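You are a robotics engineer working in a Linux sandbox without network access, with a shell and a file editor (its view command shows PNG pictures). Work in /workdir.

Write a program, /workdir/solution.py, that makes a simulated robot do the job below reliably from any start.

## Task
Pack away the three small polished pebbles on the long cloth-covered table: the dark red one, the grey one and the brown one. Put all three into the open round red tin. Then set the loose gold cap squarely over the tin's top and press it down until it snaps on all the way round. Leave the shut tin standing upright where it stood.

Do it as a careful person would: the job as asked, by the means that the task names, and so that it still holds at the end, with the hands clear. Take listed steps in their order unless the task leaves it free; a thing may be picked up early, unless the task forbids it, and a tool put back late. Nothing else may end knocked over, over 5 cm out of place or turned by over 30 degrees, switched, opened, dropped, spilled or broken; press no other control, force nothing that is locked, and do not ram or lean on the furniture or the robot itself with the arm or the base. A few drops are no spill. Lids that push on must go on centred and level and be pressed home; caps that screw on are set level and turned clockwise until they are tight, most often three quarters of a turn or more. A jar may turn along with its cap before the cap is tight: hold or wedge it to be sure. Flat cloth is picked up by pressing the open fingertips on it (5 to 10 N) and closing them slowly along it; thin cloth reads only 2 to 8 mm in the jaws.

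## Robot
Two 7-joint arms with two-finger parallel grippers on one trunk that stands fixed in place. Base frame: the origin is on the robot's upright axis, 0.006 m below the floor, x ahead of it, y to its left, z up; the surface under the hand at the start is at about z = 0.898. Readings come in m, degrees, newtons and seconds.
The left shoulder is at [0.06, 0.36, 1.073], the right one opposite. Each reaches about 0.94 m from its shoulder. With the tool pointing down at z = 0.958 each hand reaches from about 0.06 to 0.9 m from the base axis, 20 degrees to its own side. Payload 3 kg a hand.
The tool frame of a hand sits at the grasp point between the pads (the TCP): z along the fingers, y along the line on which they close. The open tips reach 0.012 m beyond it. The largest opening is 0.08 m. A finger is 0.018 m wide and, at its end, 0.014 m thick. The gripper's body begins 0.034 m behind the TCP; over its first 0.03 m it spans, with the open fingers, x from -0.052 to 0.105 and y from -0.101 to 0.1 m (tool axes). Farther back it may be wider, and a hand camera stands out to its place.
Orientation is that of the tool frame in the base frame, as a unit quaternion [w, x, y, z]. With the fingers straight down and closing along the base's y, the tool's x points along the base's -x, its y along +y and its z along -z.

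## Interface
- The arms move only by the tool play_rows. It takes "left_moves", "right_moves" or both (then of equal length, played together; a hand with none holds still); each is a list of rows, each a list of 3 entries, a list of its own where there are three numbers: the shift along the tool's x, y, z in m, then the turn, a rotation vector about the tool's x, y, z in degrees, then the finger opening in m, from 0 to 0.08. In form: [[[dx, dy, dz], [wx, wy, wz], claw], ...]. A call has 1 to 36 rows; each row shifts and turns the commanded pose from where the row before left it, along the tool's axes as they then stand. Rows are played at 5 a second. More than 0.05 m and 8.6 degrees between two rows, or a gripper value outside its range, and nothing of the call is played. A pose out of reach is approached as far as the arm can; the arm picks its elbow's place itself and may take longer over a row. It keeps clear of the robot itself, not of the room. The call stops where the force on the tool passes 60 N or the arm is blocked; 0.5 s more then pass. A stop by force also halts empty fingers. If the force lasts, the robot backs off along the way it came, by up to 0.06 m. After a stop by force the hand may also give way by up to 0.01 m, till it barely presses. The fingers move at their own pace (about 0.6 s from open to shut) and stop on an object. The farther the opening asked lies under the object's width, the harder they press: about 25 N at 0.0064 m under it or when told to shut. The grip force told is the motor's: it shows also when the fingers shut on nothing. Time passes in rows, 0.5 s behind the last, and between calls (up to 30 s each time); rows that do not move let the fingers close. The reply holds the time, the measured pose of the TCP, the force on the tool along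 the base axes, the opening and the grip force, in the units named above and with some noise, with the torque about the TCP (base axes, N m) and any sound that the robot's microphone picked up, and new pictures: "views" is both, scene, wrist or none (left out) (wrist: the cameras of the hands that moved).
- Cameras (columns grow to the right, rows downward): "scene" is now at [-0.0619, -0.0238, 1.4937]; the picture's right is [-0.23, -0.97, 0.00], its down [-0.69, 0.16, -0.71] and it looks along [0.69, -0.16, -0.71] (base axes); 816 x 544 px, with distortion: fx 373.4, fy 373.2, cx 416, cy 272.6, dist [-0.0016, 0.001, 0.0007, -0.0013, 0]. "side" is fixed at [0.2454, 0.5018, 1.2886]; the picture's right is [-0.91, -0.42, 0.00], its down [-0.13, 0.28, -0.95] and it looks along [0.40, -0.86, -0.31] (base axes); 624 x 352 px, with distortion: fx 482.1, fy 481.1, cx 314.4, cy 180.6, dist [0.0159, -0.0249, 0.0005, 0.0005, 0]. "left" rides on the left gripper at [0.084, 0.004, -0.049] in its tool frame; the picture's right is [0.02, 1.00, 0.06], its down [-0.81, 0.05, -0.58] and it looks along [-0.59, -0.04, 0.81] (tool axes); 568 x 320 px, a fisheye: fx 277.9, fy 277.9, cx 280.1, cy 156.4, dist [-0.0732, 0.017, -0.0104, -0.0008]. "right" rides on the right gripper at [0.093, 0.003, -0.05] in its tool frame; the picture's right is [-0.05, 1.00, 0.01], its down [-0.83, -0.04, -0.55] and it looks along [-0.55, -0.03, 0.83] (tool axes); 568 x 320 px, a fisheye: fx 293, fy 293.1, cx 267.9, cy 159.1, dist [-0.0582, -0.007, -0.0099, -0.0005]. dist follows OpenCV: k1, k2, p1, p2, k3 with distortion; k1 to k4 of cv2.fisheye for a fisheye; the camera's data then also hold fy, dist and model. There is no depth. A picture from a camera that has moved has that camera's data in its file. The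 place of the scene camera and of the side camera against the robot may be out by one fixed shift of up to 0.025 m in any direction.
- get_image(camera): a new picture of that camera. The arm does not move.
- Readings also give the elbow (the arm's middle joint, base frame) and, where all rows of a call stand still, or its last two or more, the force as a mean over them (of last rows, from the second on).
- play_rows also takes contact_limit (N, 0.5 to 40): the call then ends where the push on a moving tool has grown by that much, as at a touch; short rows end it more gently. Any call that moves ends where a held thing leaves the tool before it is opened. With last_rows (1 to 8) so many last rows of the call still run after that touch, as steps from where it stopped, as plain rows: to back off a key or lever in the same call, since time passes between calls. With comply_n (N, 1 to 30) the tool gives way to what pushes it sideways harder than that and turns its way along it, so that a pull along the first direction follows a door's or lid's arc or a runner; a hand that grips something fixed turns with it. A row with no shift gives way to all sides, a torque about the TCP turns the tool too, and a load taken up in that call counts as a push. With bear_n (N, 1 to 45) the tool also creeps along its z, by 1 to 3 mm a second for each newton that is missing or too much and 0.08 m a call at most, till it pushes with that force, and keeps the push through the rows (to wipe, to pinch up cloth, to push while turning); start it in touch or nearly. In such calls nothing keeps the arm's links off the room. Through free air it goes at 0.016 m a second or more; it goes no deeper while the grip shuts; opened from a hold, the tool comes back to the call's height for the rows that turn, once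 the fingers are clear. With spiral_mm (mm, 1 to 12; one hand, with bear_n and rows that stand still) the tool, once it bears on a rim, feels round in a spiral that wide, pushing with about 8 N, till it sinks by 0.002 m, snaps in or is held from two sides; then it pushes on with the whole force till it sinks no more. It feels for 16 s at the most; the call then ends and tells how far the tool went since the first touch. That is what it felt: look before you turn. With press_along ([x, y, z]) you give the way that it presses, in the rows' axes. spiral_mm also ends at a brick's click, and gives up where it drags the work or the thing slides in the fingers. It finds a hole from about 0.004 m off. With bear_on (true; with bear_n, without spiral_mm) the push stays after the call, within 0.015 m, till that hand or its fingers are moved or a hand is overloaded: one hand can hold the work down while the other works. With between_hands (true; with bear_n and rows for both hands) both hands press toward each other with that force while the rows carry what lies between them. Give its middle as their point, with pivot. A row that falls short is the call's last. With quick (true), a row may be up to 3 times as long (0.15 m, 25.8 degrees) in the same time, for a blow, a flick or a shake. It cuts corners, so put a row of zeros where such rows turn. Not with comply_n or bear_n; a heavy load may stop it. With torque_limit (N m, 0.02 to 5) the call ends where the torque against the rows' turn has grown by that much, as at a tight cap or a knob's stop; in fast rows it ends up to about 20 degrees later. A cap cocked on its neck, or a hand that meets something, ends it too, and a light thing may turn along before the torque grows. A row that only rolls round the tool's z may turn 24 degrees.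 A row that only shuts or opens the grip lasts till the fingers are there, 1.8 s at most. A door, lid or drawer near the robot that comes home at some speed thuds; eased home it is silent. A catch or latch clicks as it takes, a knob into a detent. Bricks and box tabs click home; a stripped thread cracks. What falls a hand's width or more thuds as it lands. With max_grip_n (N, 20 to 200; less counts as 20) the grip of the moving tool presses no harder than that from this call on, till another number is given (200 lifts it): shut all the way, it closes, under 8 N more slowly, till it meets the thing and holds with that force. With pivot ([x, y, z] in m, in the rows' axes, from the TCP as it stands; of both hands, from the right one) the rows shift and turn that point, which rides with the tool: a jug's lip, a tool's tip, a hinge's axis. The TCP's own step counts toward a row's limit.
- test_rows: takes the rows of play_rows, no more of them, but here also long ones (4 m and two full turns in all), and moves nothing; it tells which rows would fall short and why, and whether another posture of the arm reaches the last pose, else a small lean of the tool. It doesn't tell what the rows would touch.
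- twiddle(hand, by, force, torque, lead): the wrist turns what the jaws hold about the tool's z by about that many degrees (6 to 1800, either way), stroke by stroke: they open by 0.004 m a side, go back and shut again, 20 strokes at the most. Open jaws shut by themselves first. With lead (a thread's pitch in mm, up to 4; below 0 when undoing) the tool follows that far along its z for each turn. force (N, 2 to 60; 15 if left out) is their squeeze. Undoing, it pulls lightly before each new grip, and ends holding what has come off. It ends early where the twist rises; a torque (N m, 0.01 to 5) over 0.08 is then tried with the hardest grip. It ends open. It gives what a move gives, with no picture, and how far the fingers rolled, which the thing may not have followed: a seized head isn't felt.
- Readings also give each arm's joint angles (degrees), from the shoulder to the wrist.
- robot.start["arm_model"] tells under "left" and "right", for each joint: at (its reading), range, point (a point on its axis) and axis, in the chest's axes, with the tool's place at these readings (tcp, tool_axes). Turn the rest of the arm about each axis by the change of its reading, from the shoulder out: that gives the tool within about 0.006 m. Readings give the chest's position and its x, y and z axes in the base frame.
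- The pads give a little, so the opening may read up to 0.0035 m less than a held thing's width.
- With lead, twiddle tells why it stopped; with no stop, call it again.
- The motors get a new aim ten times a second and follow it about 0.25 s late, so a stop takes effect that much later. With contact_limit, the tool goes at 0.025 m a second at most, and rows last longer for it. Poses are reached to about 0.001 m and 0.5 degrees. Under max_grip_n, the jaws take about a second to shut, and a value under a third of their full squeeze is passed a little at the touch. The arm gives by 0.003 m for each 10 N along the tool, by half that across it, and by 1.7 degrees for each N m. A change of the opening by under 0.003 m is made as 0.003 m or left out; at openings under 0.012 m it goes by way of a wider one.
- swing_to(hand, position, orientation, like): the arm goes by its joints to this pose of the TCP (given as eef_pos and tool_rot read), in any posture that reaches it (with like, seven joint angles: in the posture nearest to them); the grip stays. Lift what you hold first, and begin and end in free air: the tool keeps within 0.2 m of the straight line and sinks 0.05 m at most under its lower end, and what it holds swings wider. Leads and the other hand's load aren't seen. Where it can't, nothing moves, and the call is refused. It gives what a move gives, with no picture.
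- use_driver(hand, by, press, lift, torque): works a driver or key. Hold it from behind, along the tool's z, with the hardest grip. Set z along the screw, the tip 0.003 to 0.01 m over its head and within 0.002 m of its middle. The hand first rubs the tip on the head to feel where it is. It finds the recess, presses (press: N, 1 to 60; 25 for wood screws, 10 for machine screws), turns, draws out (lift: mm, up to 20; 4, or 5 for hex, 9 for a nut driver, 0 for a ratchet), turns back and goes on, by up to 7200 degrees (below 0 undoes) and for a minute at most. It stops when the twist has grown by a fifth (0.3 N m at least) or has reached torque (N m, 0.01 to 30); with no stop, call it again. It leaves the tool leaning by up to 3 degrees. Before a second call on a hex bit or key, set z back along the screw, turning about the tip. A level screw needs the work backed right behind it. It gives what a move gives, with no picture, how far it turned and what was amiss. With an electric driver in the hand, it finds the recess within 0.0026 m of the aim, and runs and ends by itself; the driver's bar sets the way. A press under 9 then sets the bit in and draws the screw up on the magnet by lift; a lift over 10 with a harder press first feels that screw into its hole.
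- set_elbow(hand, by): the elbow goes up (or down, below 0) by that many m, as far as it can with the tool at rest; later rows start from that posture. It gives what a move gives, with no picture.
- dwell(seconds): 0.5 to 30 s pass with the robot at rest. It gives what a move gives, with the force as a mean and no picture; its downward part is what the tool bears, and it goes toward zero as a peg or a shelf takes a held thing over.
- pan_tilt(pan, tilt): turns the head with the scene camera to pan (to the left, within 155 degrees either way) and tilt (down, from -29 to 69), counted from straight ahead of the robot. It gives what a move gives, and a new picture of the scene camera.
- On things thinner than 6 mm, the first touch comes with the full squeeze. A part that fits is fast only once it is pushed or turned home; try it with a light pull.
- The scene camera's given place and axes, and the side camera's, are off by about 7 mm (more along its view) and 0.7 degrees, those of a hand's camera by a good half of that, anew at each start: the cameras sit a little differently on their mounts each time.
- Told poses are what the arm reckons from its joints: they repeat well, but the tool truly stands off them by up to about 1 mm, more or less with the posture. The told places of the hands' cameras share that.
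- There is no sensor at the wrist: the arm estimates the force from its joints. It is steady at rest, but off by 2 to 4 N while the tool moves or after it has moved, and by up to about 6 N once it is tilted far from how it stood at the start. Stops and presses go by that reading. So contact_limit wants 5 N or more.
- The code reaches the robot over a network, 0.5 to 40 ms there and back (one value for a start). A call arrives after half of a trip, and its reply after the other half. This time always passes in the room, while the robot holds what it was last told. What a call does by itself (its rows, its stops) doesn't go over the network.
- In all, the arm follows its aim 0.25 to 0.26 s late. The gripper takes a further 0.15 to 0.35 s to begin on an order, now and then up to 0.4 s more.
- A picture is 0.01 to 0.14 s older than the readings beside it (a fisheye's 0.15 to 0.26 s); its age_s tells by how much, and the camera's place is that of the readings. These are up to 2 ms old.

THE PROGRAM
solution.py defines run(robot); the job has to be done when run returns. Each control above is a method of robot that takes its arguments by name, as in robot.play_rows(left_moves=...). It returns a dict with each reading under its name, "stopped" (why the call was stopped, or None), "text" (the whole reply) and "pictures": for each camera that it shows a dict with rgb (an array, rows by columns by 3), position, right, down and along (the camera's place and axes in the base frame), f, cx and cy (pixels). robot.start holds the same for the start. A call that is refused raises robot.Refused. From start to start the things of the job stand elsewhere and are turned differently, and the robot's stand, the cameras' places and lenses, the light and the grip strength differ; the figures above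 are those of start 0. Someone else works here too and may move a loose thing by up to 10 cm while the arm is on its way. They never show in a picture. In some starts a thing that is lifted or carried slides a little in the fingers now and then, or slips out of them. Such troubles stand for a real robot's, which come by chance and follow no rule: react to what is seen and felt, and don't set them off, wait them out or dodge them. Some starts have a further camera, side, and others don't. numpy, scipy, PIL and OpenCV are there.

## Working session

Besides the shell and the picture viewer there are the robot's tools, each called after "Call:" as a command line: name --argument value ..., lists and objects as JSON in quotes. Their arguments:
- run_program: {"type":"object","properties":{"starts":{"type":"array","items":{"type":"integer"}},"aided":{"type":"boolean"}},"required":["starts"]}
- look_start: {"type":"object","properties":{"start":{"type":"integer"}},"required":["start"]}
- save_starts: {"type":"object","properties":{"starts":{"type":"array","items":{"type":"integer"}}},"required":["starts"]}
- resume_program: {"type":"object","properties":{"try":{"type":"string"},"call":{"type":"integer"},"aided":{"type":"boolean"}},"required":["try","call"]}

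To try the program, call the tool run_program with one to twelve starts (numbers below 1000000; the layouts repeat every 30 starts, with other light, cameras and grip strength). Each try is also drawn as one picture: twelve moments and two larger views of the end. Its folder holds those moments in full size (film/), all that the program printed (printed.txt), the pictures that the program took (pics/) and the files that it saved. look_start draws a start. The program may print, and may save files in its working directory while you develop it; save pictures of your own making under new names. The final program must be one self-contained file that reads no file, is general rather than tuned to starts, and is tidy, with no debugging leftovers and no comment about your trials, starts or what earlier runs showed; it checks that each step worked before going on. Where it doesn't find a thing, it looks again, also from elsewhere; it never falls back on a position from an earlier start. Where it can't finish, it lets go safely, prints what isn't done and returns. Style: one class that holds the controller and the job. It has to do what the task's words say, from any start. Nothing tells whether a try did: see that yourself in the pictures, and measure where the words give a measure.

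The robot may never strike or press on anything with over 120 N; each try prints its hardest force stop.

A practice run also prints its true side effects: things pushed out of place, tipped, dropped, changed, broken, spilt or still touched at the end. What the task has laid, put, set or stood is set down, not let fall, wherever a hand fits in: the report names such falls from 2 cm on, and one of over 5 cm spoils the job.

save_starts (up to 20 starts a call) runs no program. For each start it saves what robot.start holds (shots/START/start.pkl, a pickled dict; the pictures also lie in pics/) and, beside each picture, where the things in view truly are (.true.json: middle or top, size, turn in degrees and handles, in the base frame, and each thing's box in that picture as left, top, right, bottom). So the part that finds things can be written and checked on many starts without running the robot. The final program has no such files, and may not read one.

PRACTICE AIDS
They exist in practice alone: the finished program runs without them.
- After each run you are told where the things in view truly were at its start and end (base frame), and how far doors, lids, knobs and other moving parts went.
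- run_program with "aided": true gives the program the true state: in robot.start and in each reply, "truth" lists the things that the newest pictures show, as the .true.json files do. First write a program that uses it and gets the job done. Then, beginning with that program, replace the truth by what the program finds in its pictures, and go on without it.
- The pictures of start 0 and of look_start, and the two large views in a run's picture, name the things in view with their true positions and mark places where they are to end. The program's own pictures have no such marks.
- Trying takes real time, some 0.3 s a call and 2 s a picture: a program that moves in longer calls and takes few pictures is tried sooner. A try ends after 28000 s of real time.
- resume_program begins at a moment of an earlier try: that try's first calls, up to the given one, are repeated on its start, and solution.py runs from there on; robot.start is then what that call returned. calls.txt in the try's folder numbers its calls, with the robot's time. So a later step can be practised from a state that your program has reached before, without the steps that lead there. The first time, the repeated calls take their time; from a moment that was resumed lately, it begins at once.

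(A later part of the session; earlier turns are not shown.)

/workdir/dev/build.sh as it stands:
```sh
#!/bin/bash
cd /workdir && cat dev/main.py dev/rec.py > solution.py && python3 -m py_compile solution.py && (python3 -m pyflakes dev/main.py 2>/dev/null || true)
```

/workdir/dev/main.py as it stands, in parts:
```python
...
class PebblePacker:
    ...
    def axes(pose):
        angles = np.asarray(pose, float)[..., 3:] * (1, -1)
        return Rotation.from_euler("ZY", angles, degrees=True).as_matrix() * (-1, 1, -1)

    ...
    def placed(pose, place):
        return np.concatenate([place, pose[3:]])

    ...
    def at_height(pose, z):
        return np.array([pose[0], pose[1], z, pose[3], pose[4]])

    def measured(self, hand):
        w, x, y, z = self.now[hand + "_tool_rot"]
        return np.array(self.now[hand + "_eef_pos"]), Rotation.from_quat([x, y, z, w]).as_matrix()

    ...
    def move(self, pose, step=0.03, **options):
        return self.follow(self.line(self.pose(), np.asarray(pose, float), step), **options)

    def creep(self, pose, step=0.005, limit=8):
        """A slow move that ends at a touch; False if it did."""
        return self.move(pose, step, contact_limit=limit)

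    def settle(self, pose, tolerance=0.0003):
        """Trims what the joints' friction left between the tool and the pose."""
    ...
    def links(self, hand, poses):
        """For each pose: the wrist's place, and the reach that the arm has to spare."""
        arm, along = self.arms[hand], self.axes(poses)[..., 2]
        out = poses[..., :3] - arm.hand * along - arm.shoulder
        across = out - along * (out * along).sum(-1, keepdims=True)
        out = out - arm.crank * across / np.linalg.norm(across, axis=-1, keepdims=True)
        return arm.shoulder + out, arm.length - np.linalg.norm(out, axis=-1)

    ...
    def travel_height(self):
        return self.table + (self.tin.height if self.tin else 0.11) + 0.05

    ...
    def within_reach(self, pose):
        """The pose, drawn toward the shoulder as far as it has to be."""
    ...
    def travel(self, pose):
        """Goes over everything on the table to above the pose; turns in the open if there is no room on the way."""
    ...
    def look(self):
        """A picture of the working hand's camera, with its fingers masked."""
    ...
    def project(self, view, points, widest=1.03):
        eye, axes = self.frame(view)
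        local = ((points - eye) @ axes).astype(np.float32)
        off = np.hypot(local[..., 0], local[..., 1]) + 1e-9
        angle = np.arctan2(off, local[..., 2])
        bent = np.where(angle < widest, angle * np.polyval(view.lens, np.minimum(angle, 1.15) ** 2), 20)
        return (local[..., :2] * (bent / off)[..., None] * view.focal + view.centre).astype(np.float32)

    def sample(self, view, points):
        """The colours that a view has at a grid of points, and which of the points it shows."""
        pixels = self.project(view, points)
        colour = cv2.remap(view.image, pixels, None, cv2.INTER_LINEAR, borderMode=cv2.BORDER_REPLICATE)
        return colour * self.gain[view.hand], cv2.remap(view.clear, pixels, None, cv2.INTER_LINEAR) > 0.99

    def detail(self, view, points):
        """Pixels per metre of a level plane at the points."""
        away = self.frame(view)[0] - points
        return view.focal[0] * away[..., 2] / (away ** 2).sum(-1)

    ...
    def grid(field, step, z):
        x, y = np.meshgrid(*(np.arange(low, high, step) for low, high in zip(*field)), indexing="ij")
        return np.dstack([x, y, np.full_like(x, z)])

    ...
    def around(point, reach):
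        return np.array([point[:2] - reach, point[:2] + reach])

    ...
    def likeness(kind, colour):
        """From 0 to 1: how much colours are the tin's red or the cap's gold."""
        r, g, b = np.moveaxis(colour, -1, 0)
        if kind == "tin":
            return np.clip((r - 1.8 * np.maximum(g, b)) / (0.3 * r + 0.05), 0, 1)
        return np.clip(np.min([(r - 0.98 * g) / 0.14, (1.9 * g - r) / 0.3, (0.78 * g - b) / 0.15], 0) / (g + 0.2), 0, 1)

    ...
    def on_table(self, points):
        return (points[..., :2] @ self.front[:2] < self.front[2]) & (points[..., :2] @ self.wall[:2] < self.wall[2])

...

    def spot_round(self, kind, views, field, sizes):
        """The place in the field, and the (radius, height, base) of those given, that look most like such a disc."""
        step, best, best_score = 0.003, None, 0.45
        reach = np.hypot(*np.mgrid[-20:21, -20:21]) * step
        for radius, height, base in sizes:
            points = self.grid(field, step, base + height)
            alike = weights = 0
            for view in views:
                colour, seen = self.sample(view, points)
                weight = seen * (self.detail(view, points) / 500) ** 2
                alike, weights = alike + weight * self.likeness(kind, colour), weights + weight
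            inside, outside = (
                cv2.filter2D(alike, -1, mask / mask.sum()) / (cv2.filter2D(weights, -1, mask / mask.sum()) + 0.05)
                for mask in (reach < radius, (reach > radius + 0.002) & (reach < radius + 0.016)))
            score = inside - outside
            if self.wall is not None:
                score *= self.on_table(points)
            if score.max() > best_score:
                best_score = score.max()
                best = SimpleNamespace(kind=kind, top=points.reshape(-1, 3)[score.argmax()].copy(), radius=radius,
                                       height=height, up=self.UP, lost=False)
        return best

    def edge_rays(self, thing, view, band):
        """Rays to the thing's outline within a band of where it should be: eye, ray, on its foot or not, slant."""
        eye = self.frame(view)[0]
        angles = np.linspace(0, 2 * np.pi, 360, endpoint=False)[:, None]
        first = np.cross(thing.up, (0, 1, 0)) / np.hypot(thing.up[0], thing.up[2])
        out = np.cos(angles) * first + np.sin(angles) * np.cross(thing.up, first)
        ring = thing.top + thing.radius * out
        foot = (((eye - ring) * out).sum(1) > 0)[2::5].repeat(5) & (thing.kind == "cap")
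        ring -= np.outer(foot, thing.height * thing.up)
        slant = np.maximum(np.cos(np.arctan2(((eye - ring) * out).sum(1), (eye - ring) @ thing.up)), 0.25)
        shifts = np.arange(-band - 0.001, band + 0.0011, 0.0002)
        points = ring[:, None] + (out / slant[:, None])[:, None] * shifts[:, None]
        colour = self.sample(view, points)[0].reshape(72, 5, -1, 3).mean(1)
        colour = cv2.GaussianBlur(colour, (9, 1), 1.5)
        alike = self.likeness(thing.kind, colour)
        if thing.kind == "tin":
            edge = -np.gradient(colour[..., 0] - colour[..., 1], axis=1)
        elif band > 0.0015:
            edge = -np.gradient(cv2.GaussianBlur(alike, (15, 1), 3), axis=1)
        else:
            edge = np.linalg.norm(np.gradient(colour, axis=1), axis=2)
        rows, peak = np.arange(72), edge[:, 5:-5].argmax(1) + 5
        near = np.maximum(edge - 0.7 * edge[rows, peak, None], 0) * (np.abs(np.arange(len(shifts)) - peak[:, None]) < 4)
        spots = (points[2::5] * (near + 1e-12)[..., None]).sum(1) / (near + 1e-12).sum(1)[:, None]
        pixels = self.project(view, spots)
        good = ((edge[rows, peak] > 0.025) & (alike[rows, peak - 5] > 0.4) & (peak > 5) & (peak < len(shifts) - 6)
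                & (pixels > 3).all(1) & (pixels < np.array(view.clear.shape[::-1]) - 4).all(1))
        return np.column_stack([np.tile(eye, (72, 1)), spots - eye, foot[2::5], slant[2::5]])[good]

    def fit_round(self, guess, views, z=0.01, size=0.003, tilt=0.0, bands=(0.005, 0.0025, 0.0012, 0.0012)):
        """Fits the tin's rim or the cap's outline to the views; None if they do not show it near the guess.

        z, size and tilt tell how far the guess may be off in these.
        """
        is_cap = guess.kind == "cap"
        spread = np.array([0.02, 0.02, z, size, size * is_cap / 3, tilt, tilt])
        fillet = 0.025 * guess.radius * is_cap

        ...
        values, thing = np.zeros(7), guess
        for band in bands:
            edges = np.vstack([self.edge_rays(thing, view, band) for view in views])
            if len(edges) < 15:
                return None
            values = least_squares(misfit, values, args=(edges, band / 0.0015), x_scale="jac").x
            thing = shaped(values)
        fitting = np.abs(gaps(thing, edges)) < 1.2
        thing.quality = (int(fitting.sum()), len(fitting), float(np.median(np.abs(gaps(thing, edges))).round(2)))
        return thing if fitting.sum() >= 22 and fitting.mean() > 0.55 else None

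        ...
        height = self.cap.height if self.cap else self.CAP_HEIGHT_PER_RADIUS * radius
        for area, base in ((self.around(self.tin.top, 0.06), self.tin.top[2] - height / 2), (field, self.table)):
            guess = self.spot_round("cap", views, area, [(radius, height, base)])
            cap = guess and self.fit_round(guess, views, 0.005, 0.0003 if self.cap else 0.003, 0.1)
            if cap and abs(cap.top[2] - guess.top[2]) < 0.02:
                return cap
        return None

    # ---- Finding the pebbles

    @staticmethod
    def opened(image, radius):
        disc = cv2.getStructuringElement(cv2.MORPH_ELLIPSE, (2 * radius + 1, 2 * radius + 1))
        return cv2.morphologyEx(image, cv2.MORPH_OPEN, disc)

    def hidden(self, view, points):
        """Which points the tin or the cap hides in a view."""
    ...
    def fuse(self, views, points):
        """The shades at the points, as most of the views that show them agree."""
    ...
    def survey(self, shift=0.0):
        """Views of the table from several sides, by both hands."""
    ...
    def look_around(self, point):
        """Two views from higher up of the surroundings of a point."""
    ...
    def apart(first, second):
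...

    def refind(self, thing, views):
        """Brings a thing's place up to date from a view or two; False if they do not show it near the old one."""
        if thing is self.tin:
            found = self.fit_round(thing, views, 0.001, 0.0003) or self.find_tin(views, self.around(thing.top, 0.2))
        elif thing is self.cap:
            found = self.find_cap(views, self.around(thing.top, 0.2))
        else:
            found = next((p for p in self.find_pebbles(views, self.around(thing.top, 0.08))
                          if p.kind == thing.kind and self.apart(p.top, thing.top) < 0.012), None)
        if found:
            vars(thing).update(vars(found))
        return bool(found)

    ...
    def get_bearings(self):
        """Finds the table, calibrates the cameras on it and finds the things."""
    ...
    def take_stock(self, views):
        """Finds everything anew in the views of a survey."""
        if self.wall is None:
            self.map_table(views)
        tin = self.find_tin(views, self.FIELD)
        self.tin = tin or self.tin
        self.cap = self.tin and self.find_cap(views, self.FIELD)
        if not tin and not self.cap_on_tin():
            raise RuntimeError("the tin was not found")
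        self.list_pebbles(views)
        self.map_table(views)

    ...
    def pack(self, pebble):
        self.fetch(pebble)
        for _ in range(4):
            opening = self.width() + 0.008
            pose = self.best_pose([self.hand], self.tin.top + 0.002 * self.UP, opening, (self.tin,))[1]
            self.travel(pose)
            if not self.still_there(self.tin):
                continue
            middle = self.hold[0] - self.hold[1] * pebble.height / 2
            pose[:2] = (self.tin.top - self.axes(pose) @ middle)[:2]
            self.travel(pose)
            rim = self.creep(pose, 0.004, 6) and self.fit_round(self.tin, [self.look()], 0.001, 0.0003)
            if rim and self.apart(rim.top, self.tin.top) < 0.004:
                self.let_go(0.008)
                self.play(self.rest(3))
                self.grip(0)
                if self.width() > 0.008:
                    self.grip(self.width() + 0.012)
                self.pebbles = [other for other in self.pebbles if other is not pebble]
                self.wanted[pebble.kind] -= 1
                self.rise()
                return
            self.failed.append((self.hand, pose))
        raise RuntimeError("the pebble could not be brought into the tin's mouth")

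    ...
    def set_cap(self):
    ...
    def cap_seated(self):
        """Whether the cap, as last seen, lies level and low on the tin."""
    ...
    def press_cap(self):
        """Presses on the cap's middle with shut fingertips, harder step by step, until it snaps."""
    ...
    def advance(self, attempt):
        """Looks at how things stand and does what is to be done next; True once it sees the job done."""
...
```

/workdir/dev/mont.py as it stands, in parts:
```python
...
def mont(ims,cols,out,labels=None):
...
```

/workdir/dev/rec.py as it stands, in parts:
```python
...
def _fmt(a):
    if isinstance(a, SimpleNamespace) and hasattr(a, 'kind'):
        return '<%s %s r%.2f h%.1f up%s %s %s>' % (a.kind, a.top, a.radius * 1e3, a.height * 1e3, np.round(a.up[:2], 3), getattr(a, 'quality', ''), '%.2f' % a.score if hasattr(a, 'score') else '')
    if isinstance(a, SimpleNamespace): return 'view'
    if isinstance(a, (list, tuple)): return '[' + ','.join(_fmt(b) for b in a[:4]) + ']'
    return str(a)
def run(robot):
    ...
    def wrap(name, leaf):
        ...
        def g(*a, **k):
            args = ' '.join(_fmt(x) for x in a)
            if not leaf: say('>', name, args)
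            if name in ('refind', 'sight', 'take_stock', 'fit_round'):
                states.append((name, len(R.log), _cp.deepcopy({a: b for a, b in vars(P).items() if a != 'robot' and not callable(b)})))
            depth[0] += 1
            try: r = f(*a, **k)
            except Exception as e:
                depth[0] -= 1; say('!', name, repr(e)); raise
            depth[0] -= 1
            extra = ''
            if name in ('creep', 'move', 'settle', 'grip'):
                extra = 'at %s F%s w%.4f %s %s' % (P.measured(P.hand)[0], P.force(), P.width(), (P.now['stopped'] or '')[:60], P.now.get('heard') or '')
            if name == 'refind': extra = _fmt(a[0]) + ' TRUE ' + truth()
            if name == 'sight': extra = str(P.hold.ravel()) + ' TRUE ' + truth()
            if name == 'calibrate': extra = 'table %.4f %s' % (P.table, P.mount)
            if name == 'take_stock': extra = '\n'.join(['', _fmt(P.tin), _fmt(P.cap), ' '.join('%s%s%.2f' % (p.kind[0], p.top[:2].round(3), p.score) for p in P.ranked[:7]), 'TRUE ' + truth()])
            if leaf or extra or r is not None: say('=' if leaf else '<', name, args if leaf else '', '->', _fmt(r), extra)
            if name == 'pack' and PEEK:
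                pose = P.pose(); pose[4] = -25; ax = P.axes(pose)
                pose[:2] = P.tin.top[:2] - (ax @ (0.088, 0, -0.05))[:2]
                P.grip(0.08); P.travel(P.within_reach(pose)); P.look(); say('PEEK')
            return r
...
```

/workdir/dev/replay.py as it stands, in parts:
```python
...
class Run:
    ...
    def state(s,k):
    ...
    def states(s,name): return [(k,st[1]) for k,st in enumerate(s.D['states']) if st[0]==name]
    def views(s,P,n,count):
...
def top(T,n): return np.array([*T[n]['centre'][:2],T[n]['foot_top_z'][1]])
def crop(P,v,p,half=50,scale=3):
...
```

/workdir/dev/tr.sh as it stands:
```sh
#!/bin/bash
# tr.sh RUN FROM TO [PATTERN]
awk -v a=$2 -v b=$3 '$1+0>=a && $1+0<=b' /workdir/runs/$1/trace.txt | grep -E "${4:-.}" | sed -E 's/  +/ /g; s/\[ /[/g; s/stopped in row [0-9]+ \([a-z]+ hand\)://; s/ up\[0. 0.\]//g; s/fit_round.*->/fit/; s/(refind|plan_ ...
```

View /tmp/m.png

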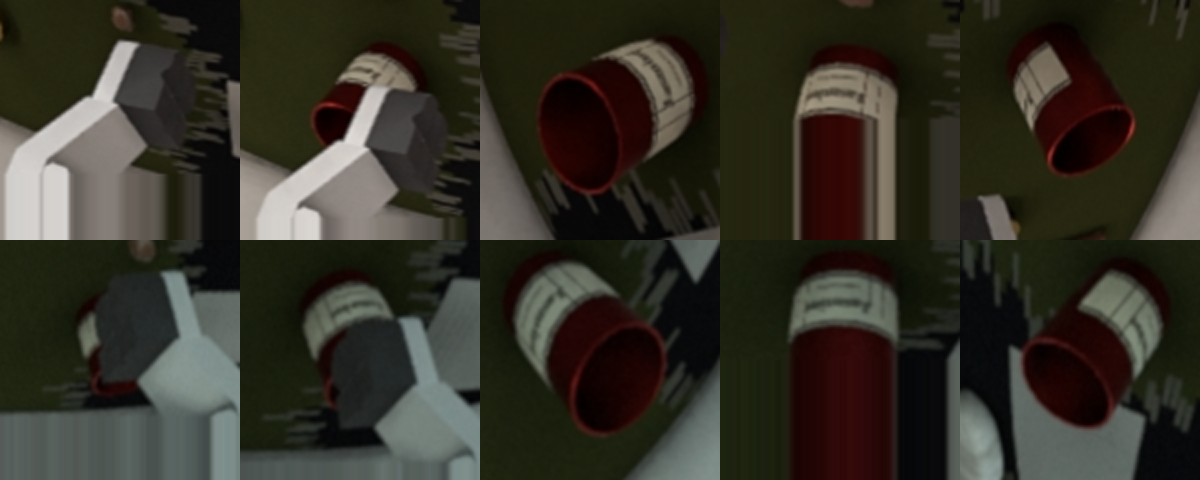

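```bash
cd /workdir && cat > /tmp/a.py <<'EOF'
from replay import *
np.set_printoptions(precision=3)
r=Run('010_start13'); last={}
for k,(name,a,rep,T) in enumerate(r.log):
    for n,t in T.items():
        c=np.array(t['centre'])
        if n=='tea tin' and n in last and np.linalg.norm(c-last[n])>0.006: print(k+1,n,last[n],c)
        last[n]=c
    h='left' if 'left_moves' in a else 'right'
    if rep.get('heard') or (rep.get('stopped') and 'changed' not in rep['stopped']): print(k+1,rep['t'],h,rep[h+'_eef_pos'],rep[h+'_grip_width'],rep.get('heard'),rep['stopped'])
EOF
./py /tmp/a.py; for r in runs/010_start{2,4,6,7,12}; do echo $r; dev/tr.sh ${r#runs/} 0 999 'creep.*False|look_around -|fit_round.*None' 130| awk '{$2="";print}' | head -8; done
```

```text
73 128.4 right [0.7726, -0.0212, 1.1203] 0.0 None stopped in row 10 (right hand): the held thing left the tool; the commanded pose is now the measured one
819 tea tin [ 0.766 -0.02   1.053] [ 0.766 -0.021  1.068]
820 tea tin [ 0.766 -0.021  1.068] [ 0.609 -0.125  1.06 ]
820 1305.7 right [0.5979, -0.1201, 1.1425] 0.0 None stopped in row 17 (right hand): the held thing left the tool; the commanded pose is now the measured one
821 tea tin [ 0.609 -0.125  1.06 ] [ 0.585 -0.128  1.053]
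890 1413.0 right [0.5374, -0.1107, 1.2416] 0.0 thud stopped in row 3 (right hand): the held thing left the tool; the commanded pose is now the measured one
runs/010_start2
34  = creep [0.73 0. 0.9944 167.5217 -10. ] 0.0015 6 -> False at [0.7305 -0.0007 1.0062] F[0.6 -0.4 1.7] w0.0801
139  = creep [0.5292 -0.0135 1.0778 -0.6796 -0.5974] 0.001 6 -> False at [0.5292 -0.0131 1.0869] F[-1. -0.7 0.3] w0.0725
149  = creep [0.5276 -0.0128 1.0917 -0.507 0. ] 0.0012 6 -> False at [0.5282 -0.0128 1.101 ] F[1.8 -0.2 1.4] w0.0000
runs/010_start4
34  = creep [0.56 0. 0.8895 108.1342 0. ] 0.0015 6 -> False at [0.5595 0.0003 0.9015] F[0.2 1. 2.4]
135  = creep [0.6755 0.174 0.9605 -4.0976 0.5166] 0.001 6 -> False at [0.6751 0.1739 0.9684] F[-0.7 0.5 -0.1] w0.0587
145  = creep [0.675 0.1743 0.9702 -3.9995 0. ] 0.0012 6 -> False at [0.6752 0.1742 0.9791] F[-0.1 0.6 0.3] w0.0000
runs/010_start6
34  = creep [0.72 -0.01 0.9846 155.0324 -5. ] 0.0015 6 -> False at [0.7195 -0.0099 0.9956] F[0.9 -0.3 1.8]
143  = creep [0.5875 -0.162 1.0669 -10.4699 -0.6687] 0.001 6 -> False at [0.5877 -0.1614 1.0748] F[-0.5 -0.9 1.7] w0.0700
153  = creep [0.5878 -0.1606 1.0757 -10.3515 0. ] 0.0012 6 -> False at [0.5877 -0.1609 1.0855] F[0.5 -0.1 0.9] w0.0000
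runs/010_start7
34  = creep [0.6 0.08 0.9198 111.537 0. ] 0.0015 6 -> False at [0.5995 0.0804 0.932 ] F[0.1 0.2 0.2]
135  = creep [0.6054 -0.1211 1.0012 -13.4777 -0.3201] 0.001 6 -> False at [0.6059 -0.121 1.0096] F[0.1 -0.4 1.5] w0.0676
145  = creep [0.6057 -0.1199 1.0121 -13.3916 0. ] 0.0012 6 -> False at [0.6057 -0.1194 1.0219] F[-0.7 -0.5 0.9] w0.0000
runs/010_start12
34  = creep [0.6 -0.12 1.0208 108.5148 0. ] 0.0015 6 -> False at [0.5997 -0.1203 1.0323] F[-0.5 0.3 1.3]
135  = creep [0.6732 0.0799 1.1423 29.0105 -7.4826] 0.004 6 -> False at [0.6663 0.074 1.1552] F[-0.8 0.1 0.6] w0.0745
141  = creep [0.6729 0.0798 1.1421 29.1616 -7.2312] 0.004 6 -> False at [0.6661 0.0774 1.1557] F[0.1 0.8 1.6] w0.0745
147  = creep [0.6734 0.0798 1.1418 29.1557 -7.0676] 0.004 6 -> False at [0.6662 0.077 1.155 ] F[-2.2 -1.9 2.8] w0.0745
153  = creep [0.6727 0.08 1.142 29.1391 -7.6823] 0.004 6 -> False at [0.6664 0.0768 1.1546] F[0.7 -1.1 -0.6] w0.0745
157  = creep [0.6 -0.1215 1.0317 29.4535 4.3177] 0.002 6 -> False at [0.5997 -0.1214 1.0378] F[-1. 0.7 2.3] w0.0745
209  = creep [0.662 0.0722 1.1097 -109.9725 -0.5014] 0.001 6 -> False at [0.6615 0.0721 1.1183] F[2.4 0.5 1. ] w0.0756
219  = creep [0.662 0.072 1.1214 -110.1297 0. ] 0.0012 6 -> False at [0.6627 0.0712 1.131 ] F[0.4 -0.2 1.6] w0.0000
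```

```bash
cd /workdir && python3 - <<'EOF'
s=open('dev/main.py').read()
def rep(a,b):
    global s
    assert s.count(a)==1,a
    s=s.replace(a,b)
def between(a,b,new):
    global s
    i=s.index(a); j=s.index(b,i); s=s[:i]+new+s[j:]
between('    def spot_round','    def edge_rays','''    def spot_round(self, kind, views, field, radius, height, z):
        """The place in the field, at height z, that looks most like the cap's gold disc or the tin's bright rim."""
        step = 0.002
        points = self.grid(field, step, z)
        shown = 0
        for view in views:
            colour, seen = self.sample(view, points)
            alike, red = self.likeness(kind, colour), np.maximum(colour[..., 0] - colour[..., 1], 0)
            line = np.minimum((red - self.opened(red, 2)) / (0.4 * red + 0.2), 1) * alike
            shown = shown + np.dstack([alike, line, seen]) * (seen * (self.detail(view, points) / 500) ** 2)[..., None]
        off = np.hypot(*np.mgrid[-28:29, -28:29]) * step - radius
        sums = [cv2.filter2D(shown, -1, mask / mask.sum())
                for mask in (off < 0, (off > 0.002) & (off < 0.016), np.abs(off + 0.001) < 0.002)]
        inside, outside, rim = (summed / (summed[..., 2:] + 0.05) for summed in sums)
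        score = (inside[..., 0] - outside[..., 0] + 2 * rim[..., 1] * (kind == "tin")) * self.on_table(points)
        if score.max() < 0.45:
            return None
        return SimpleNamespace(kind=kind, top=points.reshape(-1, 3)[score.argmax()], radius=radius, height=height,
                               up=self.UP)

''')
between('        thing.quality =','    # ---- Finding the pebbles','''        thing.support = fitting.sum()
        return thing if thing.support >= 22 and fitting.mean() > 0.55 else None

    def find_tin(self, views):
        """Tries the sizes that the tin may have, and takes the rim that most edges agree with."""
        found = []
        for radius in np.arange(0.024, 0.039, 0.002):
            height = self.TIN_HEIGHT_PER_RADIUS * radius
            guess = self.spot_round("tin", views, self.FIELD, radius, height, self.table + height)
            tin = guess and self.fit_round(guess, views, 0.005, 0.003)
            if tin and abs((tin.top[2] - self.table) / tin.radius - self.TIN_HEIGHT_PER_RADIUS) < 0.35:
                tin.height = tin.top[2] - self.table
                found.append(tin)
        return max(found, key=lambda tin: tin.support, default=None)

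    def find_cap(self, views, field):
        """Looks for the cap on the tin and on the table."""
        radius = self.cap.radius if self.cap else 1.06 * self.tin.radius
        height = self.cap.height if self.cap else self.CAP_HEIGHT_PER_RADIUS * radius
        found = []
        for z in (self.tin.top[2] + 0.4 * height, self.table + height):
            guess = self.spot_round("cap", views, field, radius, height, z)
            cap = guess and self.fit_round(guess, views, 0.005, 0.0003 if self.cap else 0.003, 0.1)
            if cap and abs(cap.top[2] - z) < 0.02 and abs(cap.radius - radius) < 0.003:
                found.append(cap)
        return max(found, key=lambda cap: cap.support, default=None)

''')
rep("def fit_round(self, guess, views, z=0.01, size=0.003,","def fit_round(self, guess, views, z=0.001, size=0.0003,")
rep("self.fit_round(self.tin, [self.look()], 0.001, 0.0003)","self.fit_round(self.tin, [self.look()])")
rep('''            found = self.fit_round(thing, views, 0.001, 0.0003) or self.find_tin(views, self.around(thing.top, 0.2))
''','''            guess = self.spot_round("tin", views, self.around(thing.top, 0.2), thing.radius, thing.height, thing.top[2])
            found = guess and self.fit_round(guess, views) or self.fit_round(thing, views)
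''')
rep("self.find_tin(views, self.FIELD)","self.find_tin(views)")
open('dev/main.py','w').write(s)
r=open('dev/rec.py').read().replace("'quality'","'support'").replace("'take_stock', 'fit_round')","'take_stock')")
open('dev/rec.py','w').write(r)
EOF
cat > dev/t8.py <<'EOF'
from replay import *
for name in sys.argv[1:]:
    r=Run(name); k,n=r.states('take_stock')[1]; P=r.state(k); V=r.views(P,n,10); T=V[-1].T
    t=time.time(); P.tin=P.cap=None; P.take_stock(V)
    print(name,'%.1fs'%(time.time()-t),'tin',(P.tin.top-top(T,'tea tin'))*1e3,P.tin.support,'cap',(P.cap.top-top(T,'lid'))*1e3,P.cap.support)
    out=[]; tin=P.tin
    for v in r.views(P,min(len(r.log),260),999)[14:]:
        tt=top(v.T,'tea tin'); px=P.project(v,tt[None])[0]
        if np.linalg.norm(top(v.T,'lid')-tt)<0.02 or np.linalg.norm(v.place-tt)>0.22 or not(0<px[0]<568 and 0<px[1]<300): continue
        P.tin=copy.deepcopy(tin); P.tin.top[:2]+=(0.05,0.05)
        out.append('%.1f/%d'%(np.linalg.norm(P.tin.top-tt)*1e3,P.tin.support) if P.refind(P.tin,[v]) else 'FAIL@%d'%v.n)
    print('   ',' '.join(out))
EOF
./py dev/t8.py 008_start0 010_start{2,4,6,7,12,13}
```

```text
008_start0 6.7s tin [ 0.09 -0.42  0.41] 143 cap [ 0.78 -0.56  0.92] 209
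    1.6/49 1.1/72 1.5/38 1.5/72 1.9/72 2.1/36 1.0/72 1.0/72 0.9/36 0.9/72 3.2/34 1.2/38 1.3/38 1.5/37 1.6/37
010_start2 6.3s tin [ 0.55  0.24 -0.48] 401 cap [-0.74 -0.12  0.94] 209
    1.2/40 1.4/60 1.7/45 1.0/64 1.2/45 1.8/72 1.6/40 0.7/38 0.7/38
010_start4 6.1s tin [ 0.01 -0.49 -0.15] 287 cap [0.48 0.43 1.59] 305
    1.5/72 1.6/37 1.3/72 1.4/37 1.5/57 1.8/39 1.6/44 1.7/44
010_start6 6.3s tin [-0.72  0.41  0.57] 369 cap [-1.34 -0.    1.88] 174
    1.6/70 1.9/31 1.0/71 1.6/34 1.3/72 1.4/39 0.6/40 0.6/39
010_start7 6.3s tin [0.74 0.53 0.26] 373 cap [-1.31  0.67  1.22] 224
    2.2/72 2.5/46 1.3/65 1.6/37 1.7/65 1.9/39 1.6/38 1.7/37
010_start12 6.3s tin [ 0.41  0.66 -0.29] 377 cap [-1.63  1.99  2.28] 121
    2.4/72 2.4/39 3.4/56 3.5/47 2.3/57 2.3/45 3.0/41 3.1/41 2.9/40 3.2/41 2.7/41 2.8/41 3.2/41 3.2/40 0.9/72 1.7/31 1.5/32
010_start13 6.3s tin [-0.74  1.15  0.72] 174 cap [-0.54  0.16  0.92] 143
    FAIL@38 3.3/39 2.1/72 2.2/35 2.0/72 3.5/58 2.0/41 1.9/41 1.7/46 2.1/48 3.1/41 2.3/49 1.8/46 2.3/41
```

```bash
cd /workdir && cat > /tmp/a.py <<'EOF'
from replay import *
r=Run('008_start0'); k,n=r.states('take_stock')[1]; P=r.state(k); ims=[]
for n in (62,92,121):
    v=r.views(P,n,1)[0]; c=crop(P,v,top(v.T,'tea tin'),50,3).astype(float)
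    ims.append(np.clip(255*(c/70)**0.7,0,255).astype(np.uint8))
r=Run('010_start12'); k,n=r.states('take_stock')[1]; P=r.state(k); V=r.views(P,n,10); q=np.array(V[-1].T['quartz pebble']['centre'])
for v in r.views(P,44,2): ims.append(crop(P,v,q,75,2)); L=P.fuse([v],P.grid(P.around(q,0.06),0.006,q[2]))['grey']
print(L[6:15].round(1))
mont(ims,5,'/tmp/m.png')
EOF
./py /tmp/a.py
```

```text
[[0.1 0.1 0.1 0.1 0.2 0.2 0.2 0.2 0.2 0.2 0.2 0.2 0.2 0.2 0.2 0.2 0.2 0.2 0.2 0.2]
 [0.2 0.2 0.2 0.2 0.2 0.2 0.2 0.2 0.2 0.2 0.2 0.2 0.2 0.2 0.2 0.2 0.2 0.2 0.2 0.2]
 [0.2 0.2 0.2 0.2 0.2 0.2 0.2 0.3 0.5 0.6 0.5 0.4 0.4 0.2 0.2 0.2 0.2 0.2 0.2 0.2]
 [0.2 0.2 0.2 0.2 0.2 0.2 0.2 0.5 1.2 1.4 1.2 1.1 0.9 0.4 0.2 0.2 0.2 0.2 0.2 0.2]
 [0.2 0.2 0.2 0.2 0.2 0.2 0.2 0.6 1.6 1.9 1.7 1.6 1.2 0.5 0.2 0.2 0.2 0.2 0.2 0.2]
 [0.7 0.7 0.7 0.6 0.5 0.4 0.3 0.5 1.2 1.7 1.8 1.6 1.1 0.5 0.2 0.2 0.2 0.2 0.2 0.2]
 [1.6 1.6 1.6 0.  0.  0.  0.8 0.8 1.  1.6 1.7 1.5 1.  0.6 0.6 0.6 0.  0.  0.  0. ]
 [0.  0.  0.  0.  0.  0.  1.6 1.5 1.5 1.7 1.8 1.6 1.4 1.4 1.4 1.5 0.  0.  0.  0. ]
 [0.  0.  0.  0.  0.  0.  1.9 1.9 1.9 1.9 1.9 1.8 1.7 1.8 1.8 1.9 0.  0.  0.  0. ]]
```

View /tmp/m.png

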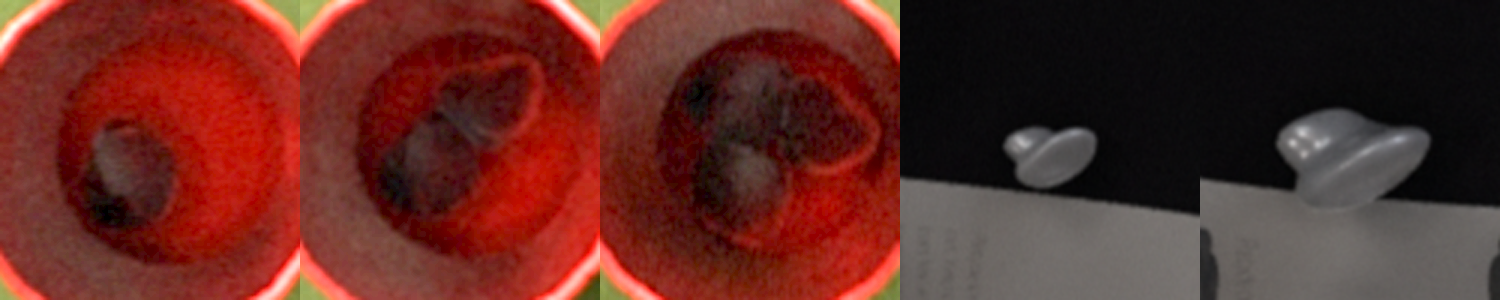

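```bash
cd /workdir && cat > dev/ed.py <<'EOF'
class Ed:
    def __init__(s,f='/workdir/dev/main.py'): s.f=f; s.s=open(f).read()
    def rep(s,a,b,n=1):
        assert s.s.count(a)==n,(s.s.count(a),a)
        s.s=s.s.replace(a,b)
    def between(s,a,b,new):
        i=s.s.index(a); j=s.s.index(b,i); s.s=s.s[:i]+new+s.s[j:]
    def save(s): open(s.f,'w').write(s.s)
EOF
./py - <<'EOF'
from ed import Ed
e=Ed()
e.between('    def creep(self','    def settle','''    def creep(self, pose, step=0.005, limit=6):
        """A slow move that ends at a touch; False if it did. A stop is a touch if another try gets no farther."""
        for _ in range(4):
            before = self.measured(self.hand)[0]
            if self.move(pose, step, contact_limit=limit):
                return True
            if np.linalg.norm(self.measured(self.hand)[0] - before) < 0.0008:
                break
        return False

''')
for a in ('0.0015, 6)','0.003, 6)','0.002, 6)','0.0012, 6)'): e.rep(a,a.replace(', 6',''))
e.rep('self.creep(pose, 0.004, 6)','self.creep(pose)')
e.rep('''            lost, self.held = self.held, None
            lost.top[:2] = self.measured(self.hand)[0][:2]
            lost.lost = True
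''','''            lost, self.held = self.held, None
            if self.apart(self.measured(self.hand)[0], self.tin.top) < 0.1:
                self.lost_by_tin.append(lost.kind)
''')
e.rep("        self.failed = []\n","        self.failed, self.lost_by_tin = [], []\n")
e.rep("        self.least_score = 0.6\n","        self.vain_searches = 0\n")
e.rep(" and t is not self.held and not t.lost]"," and t is not self.held]")
e.rep("radius=radius, lost=False,","radius=radius,")
e.rep("outline=spots - spots.mean(0), lost=False,","outline=spots - spots.mean(0),")
e.rep("100 * np.maximum(0.025 - spare, 0)","1200 * np.maximum(0.055 - spare, 0) ** 2")
e.between('    def look_around','    @staticmethod\n    def apart','''    def look_around(self):
        """Three views of the surroundings of the hand."""
        views, middle = [], self.at_height(self.pose(), self.travel_height() + 0.02)
        for shift in (0.08, 0, -0.08):
            pose = middle + (*(shift * self.axes(middle)[:2, 0]), 0, 0, 0)
            pose[:2] -= self.wall[:2] * max(0, (pose - middle)[:2] @ self.wall[:2] - self.room_to_wall(middle))
            self.travel(self.within_reach(pose))
            views.append(self.look())
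        return views

    def room_to_wall(self, pose):
        return max(0, self.wall[2] - pose[:2] @ self.wall[:2] - 0.15)

''')
e.rep("self.look_around(thing.top)","self.look_around()")
e.between('        self.ranked = found','    # ---- Looking about','''        self.ranked = found = sorted(found, key=lambda patch: -patch.score)
        self.pebbles = []
        for kind, count in self.PEBBLES.items():
            alike = [p for p in found if p.kind == kind and p.score > 0.65 - 0.05 * self.vain_searches][:count]
            stray = sum(p.score > 0.8 and self.apart(p.top, self.tin.top) < 0.2 for p in alike[self.wanted[kind]:])
            self.wanted[kind] += stray
            self.pebbles += alike[:self.wanted[kind]]

''')
e.rep('''{"reddish": 2, "grey": 1}''','dict(self.PEBBLES)')
e.rep('''    PEBBLE_HEIGHT = 0.019
''','''    PEBBLES = {"reddish": 2, "grey": 1}
    PEBBLE_HEIGHT = 0.019
''')
e.between('''        cap = self.cap
        side = -self.axes''','    def set_cap','''        cap = self.cap
        way = max((-1, 1), key=lambda way: min(self.links(self.hand, level + (0, 0, 0, 0, 12 * way))[1], 0.05))
        side = way * self.axes(level * (1, 1, 1, 1, 0))[:, 0]
        edge = self.hold[0] + (cap.radius * side - cap.height * self.UP) @ self.axes(level)

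        def dipped(tilt, beside, depth):
            pose = level + (0, 0, 0, 0, way * tilt)
            shift = (self.axes(level) - self.axes(pose)) @ edge + beside * side - depth * self.UP
            return self.placed(pose, level[:3] + shift)

        if not self.move(dipped(12, 0.007, -0.02), 0.005) or not self.creep(dipped(12, 0.007, -0.004)):
            return False
        self.settle(dipped(12, 0.007, -0.004))
        dip = 0.1 * cap.radius
        for stage in ((12, 0.007, dip), (12, -0.003, dip), (6, -0.003, dip), (0, -0.003, dip), (0, 0, 1.5 * dip)):
            if not self.creep(dipped(*stage), 0.001, 8):
                return False
        touched = not self.creep(dipped(0, 0, cap.height + 0.003), 0.001)
        return touched and level[2] - self.pose()[2] > 0.5 * cap.height

''')
e.rep("def settle(self, pose, tolerance=0.0003):","def settle(self, pose):")
e.rep("np.linalg.norm(error[:2]) < tolerance","np.linalg.norm(error[:2]) < 0.0005")
e.rep("self.settle(pose + 0.7 * lift, 0.0005)","self.settle(pose + 0.7 * lift)")
e.rep('''                self.move(self.pose() + (0, 0, 0.025, 0, 0), 0.005)
                return
''','''                self.move(self.pose() + (0, 0, 0.025, 0, 0), 0.005)
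                return
            self.failed.append((self.hand, pose))
''')
e.between('    def advance(self','    def work','''    def advance(self, attempt):
        """Looks at how things stand and does what is to be done next; True once it sees the job done."""
        if self.table_felt:
            self.take_stock(self.survey(0.03 * (attempt % 3)))
        else:
            self.get_bearings()
        if self.snapped and self.cap_seated():
            return True
        self.snapped = False
        if self.pebbles:
            for pebble in sorted(self.pebbles, key=lambda pebble: self.apart(pebble.top, self.tin.top)):
                self.pack(pebble)
        elif any(self.wanted.values()):
            self.vain_searches += 1
            if self.vain_searches == 3:
                self.wanted = {kind: max(0, n - self.lost_by_tin.count(kind)) for kind, n in self.wanted.items()}
            raise RuntimeError("not all of the pebbles were found")
        elif not self.cap:
            raise RuntimeError("the cap was not found")
        else:
            if not self.cap_seated():
                self.set_cap()
            self.press_cap()
        return False

''')
e.rep("0.65 - 0.05 * self.vain_searches","0.65 - 0.05 * min(self.vain_searches, 2)")
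e.save()
EOF
dev/build.sh
```

```text
(no output)
```

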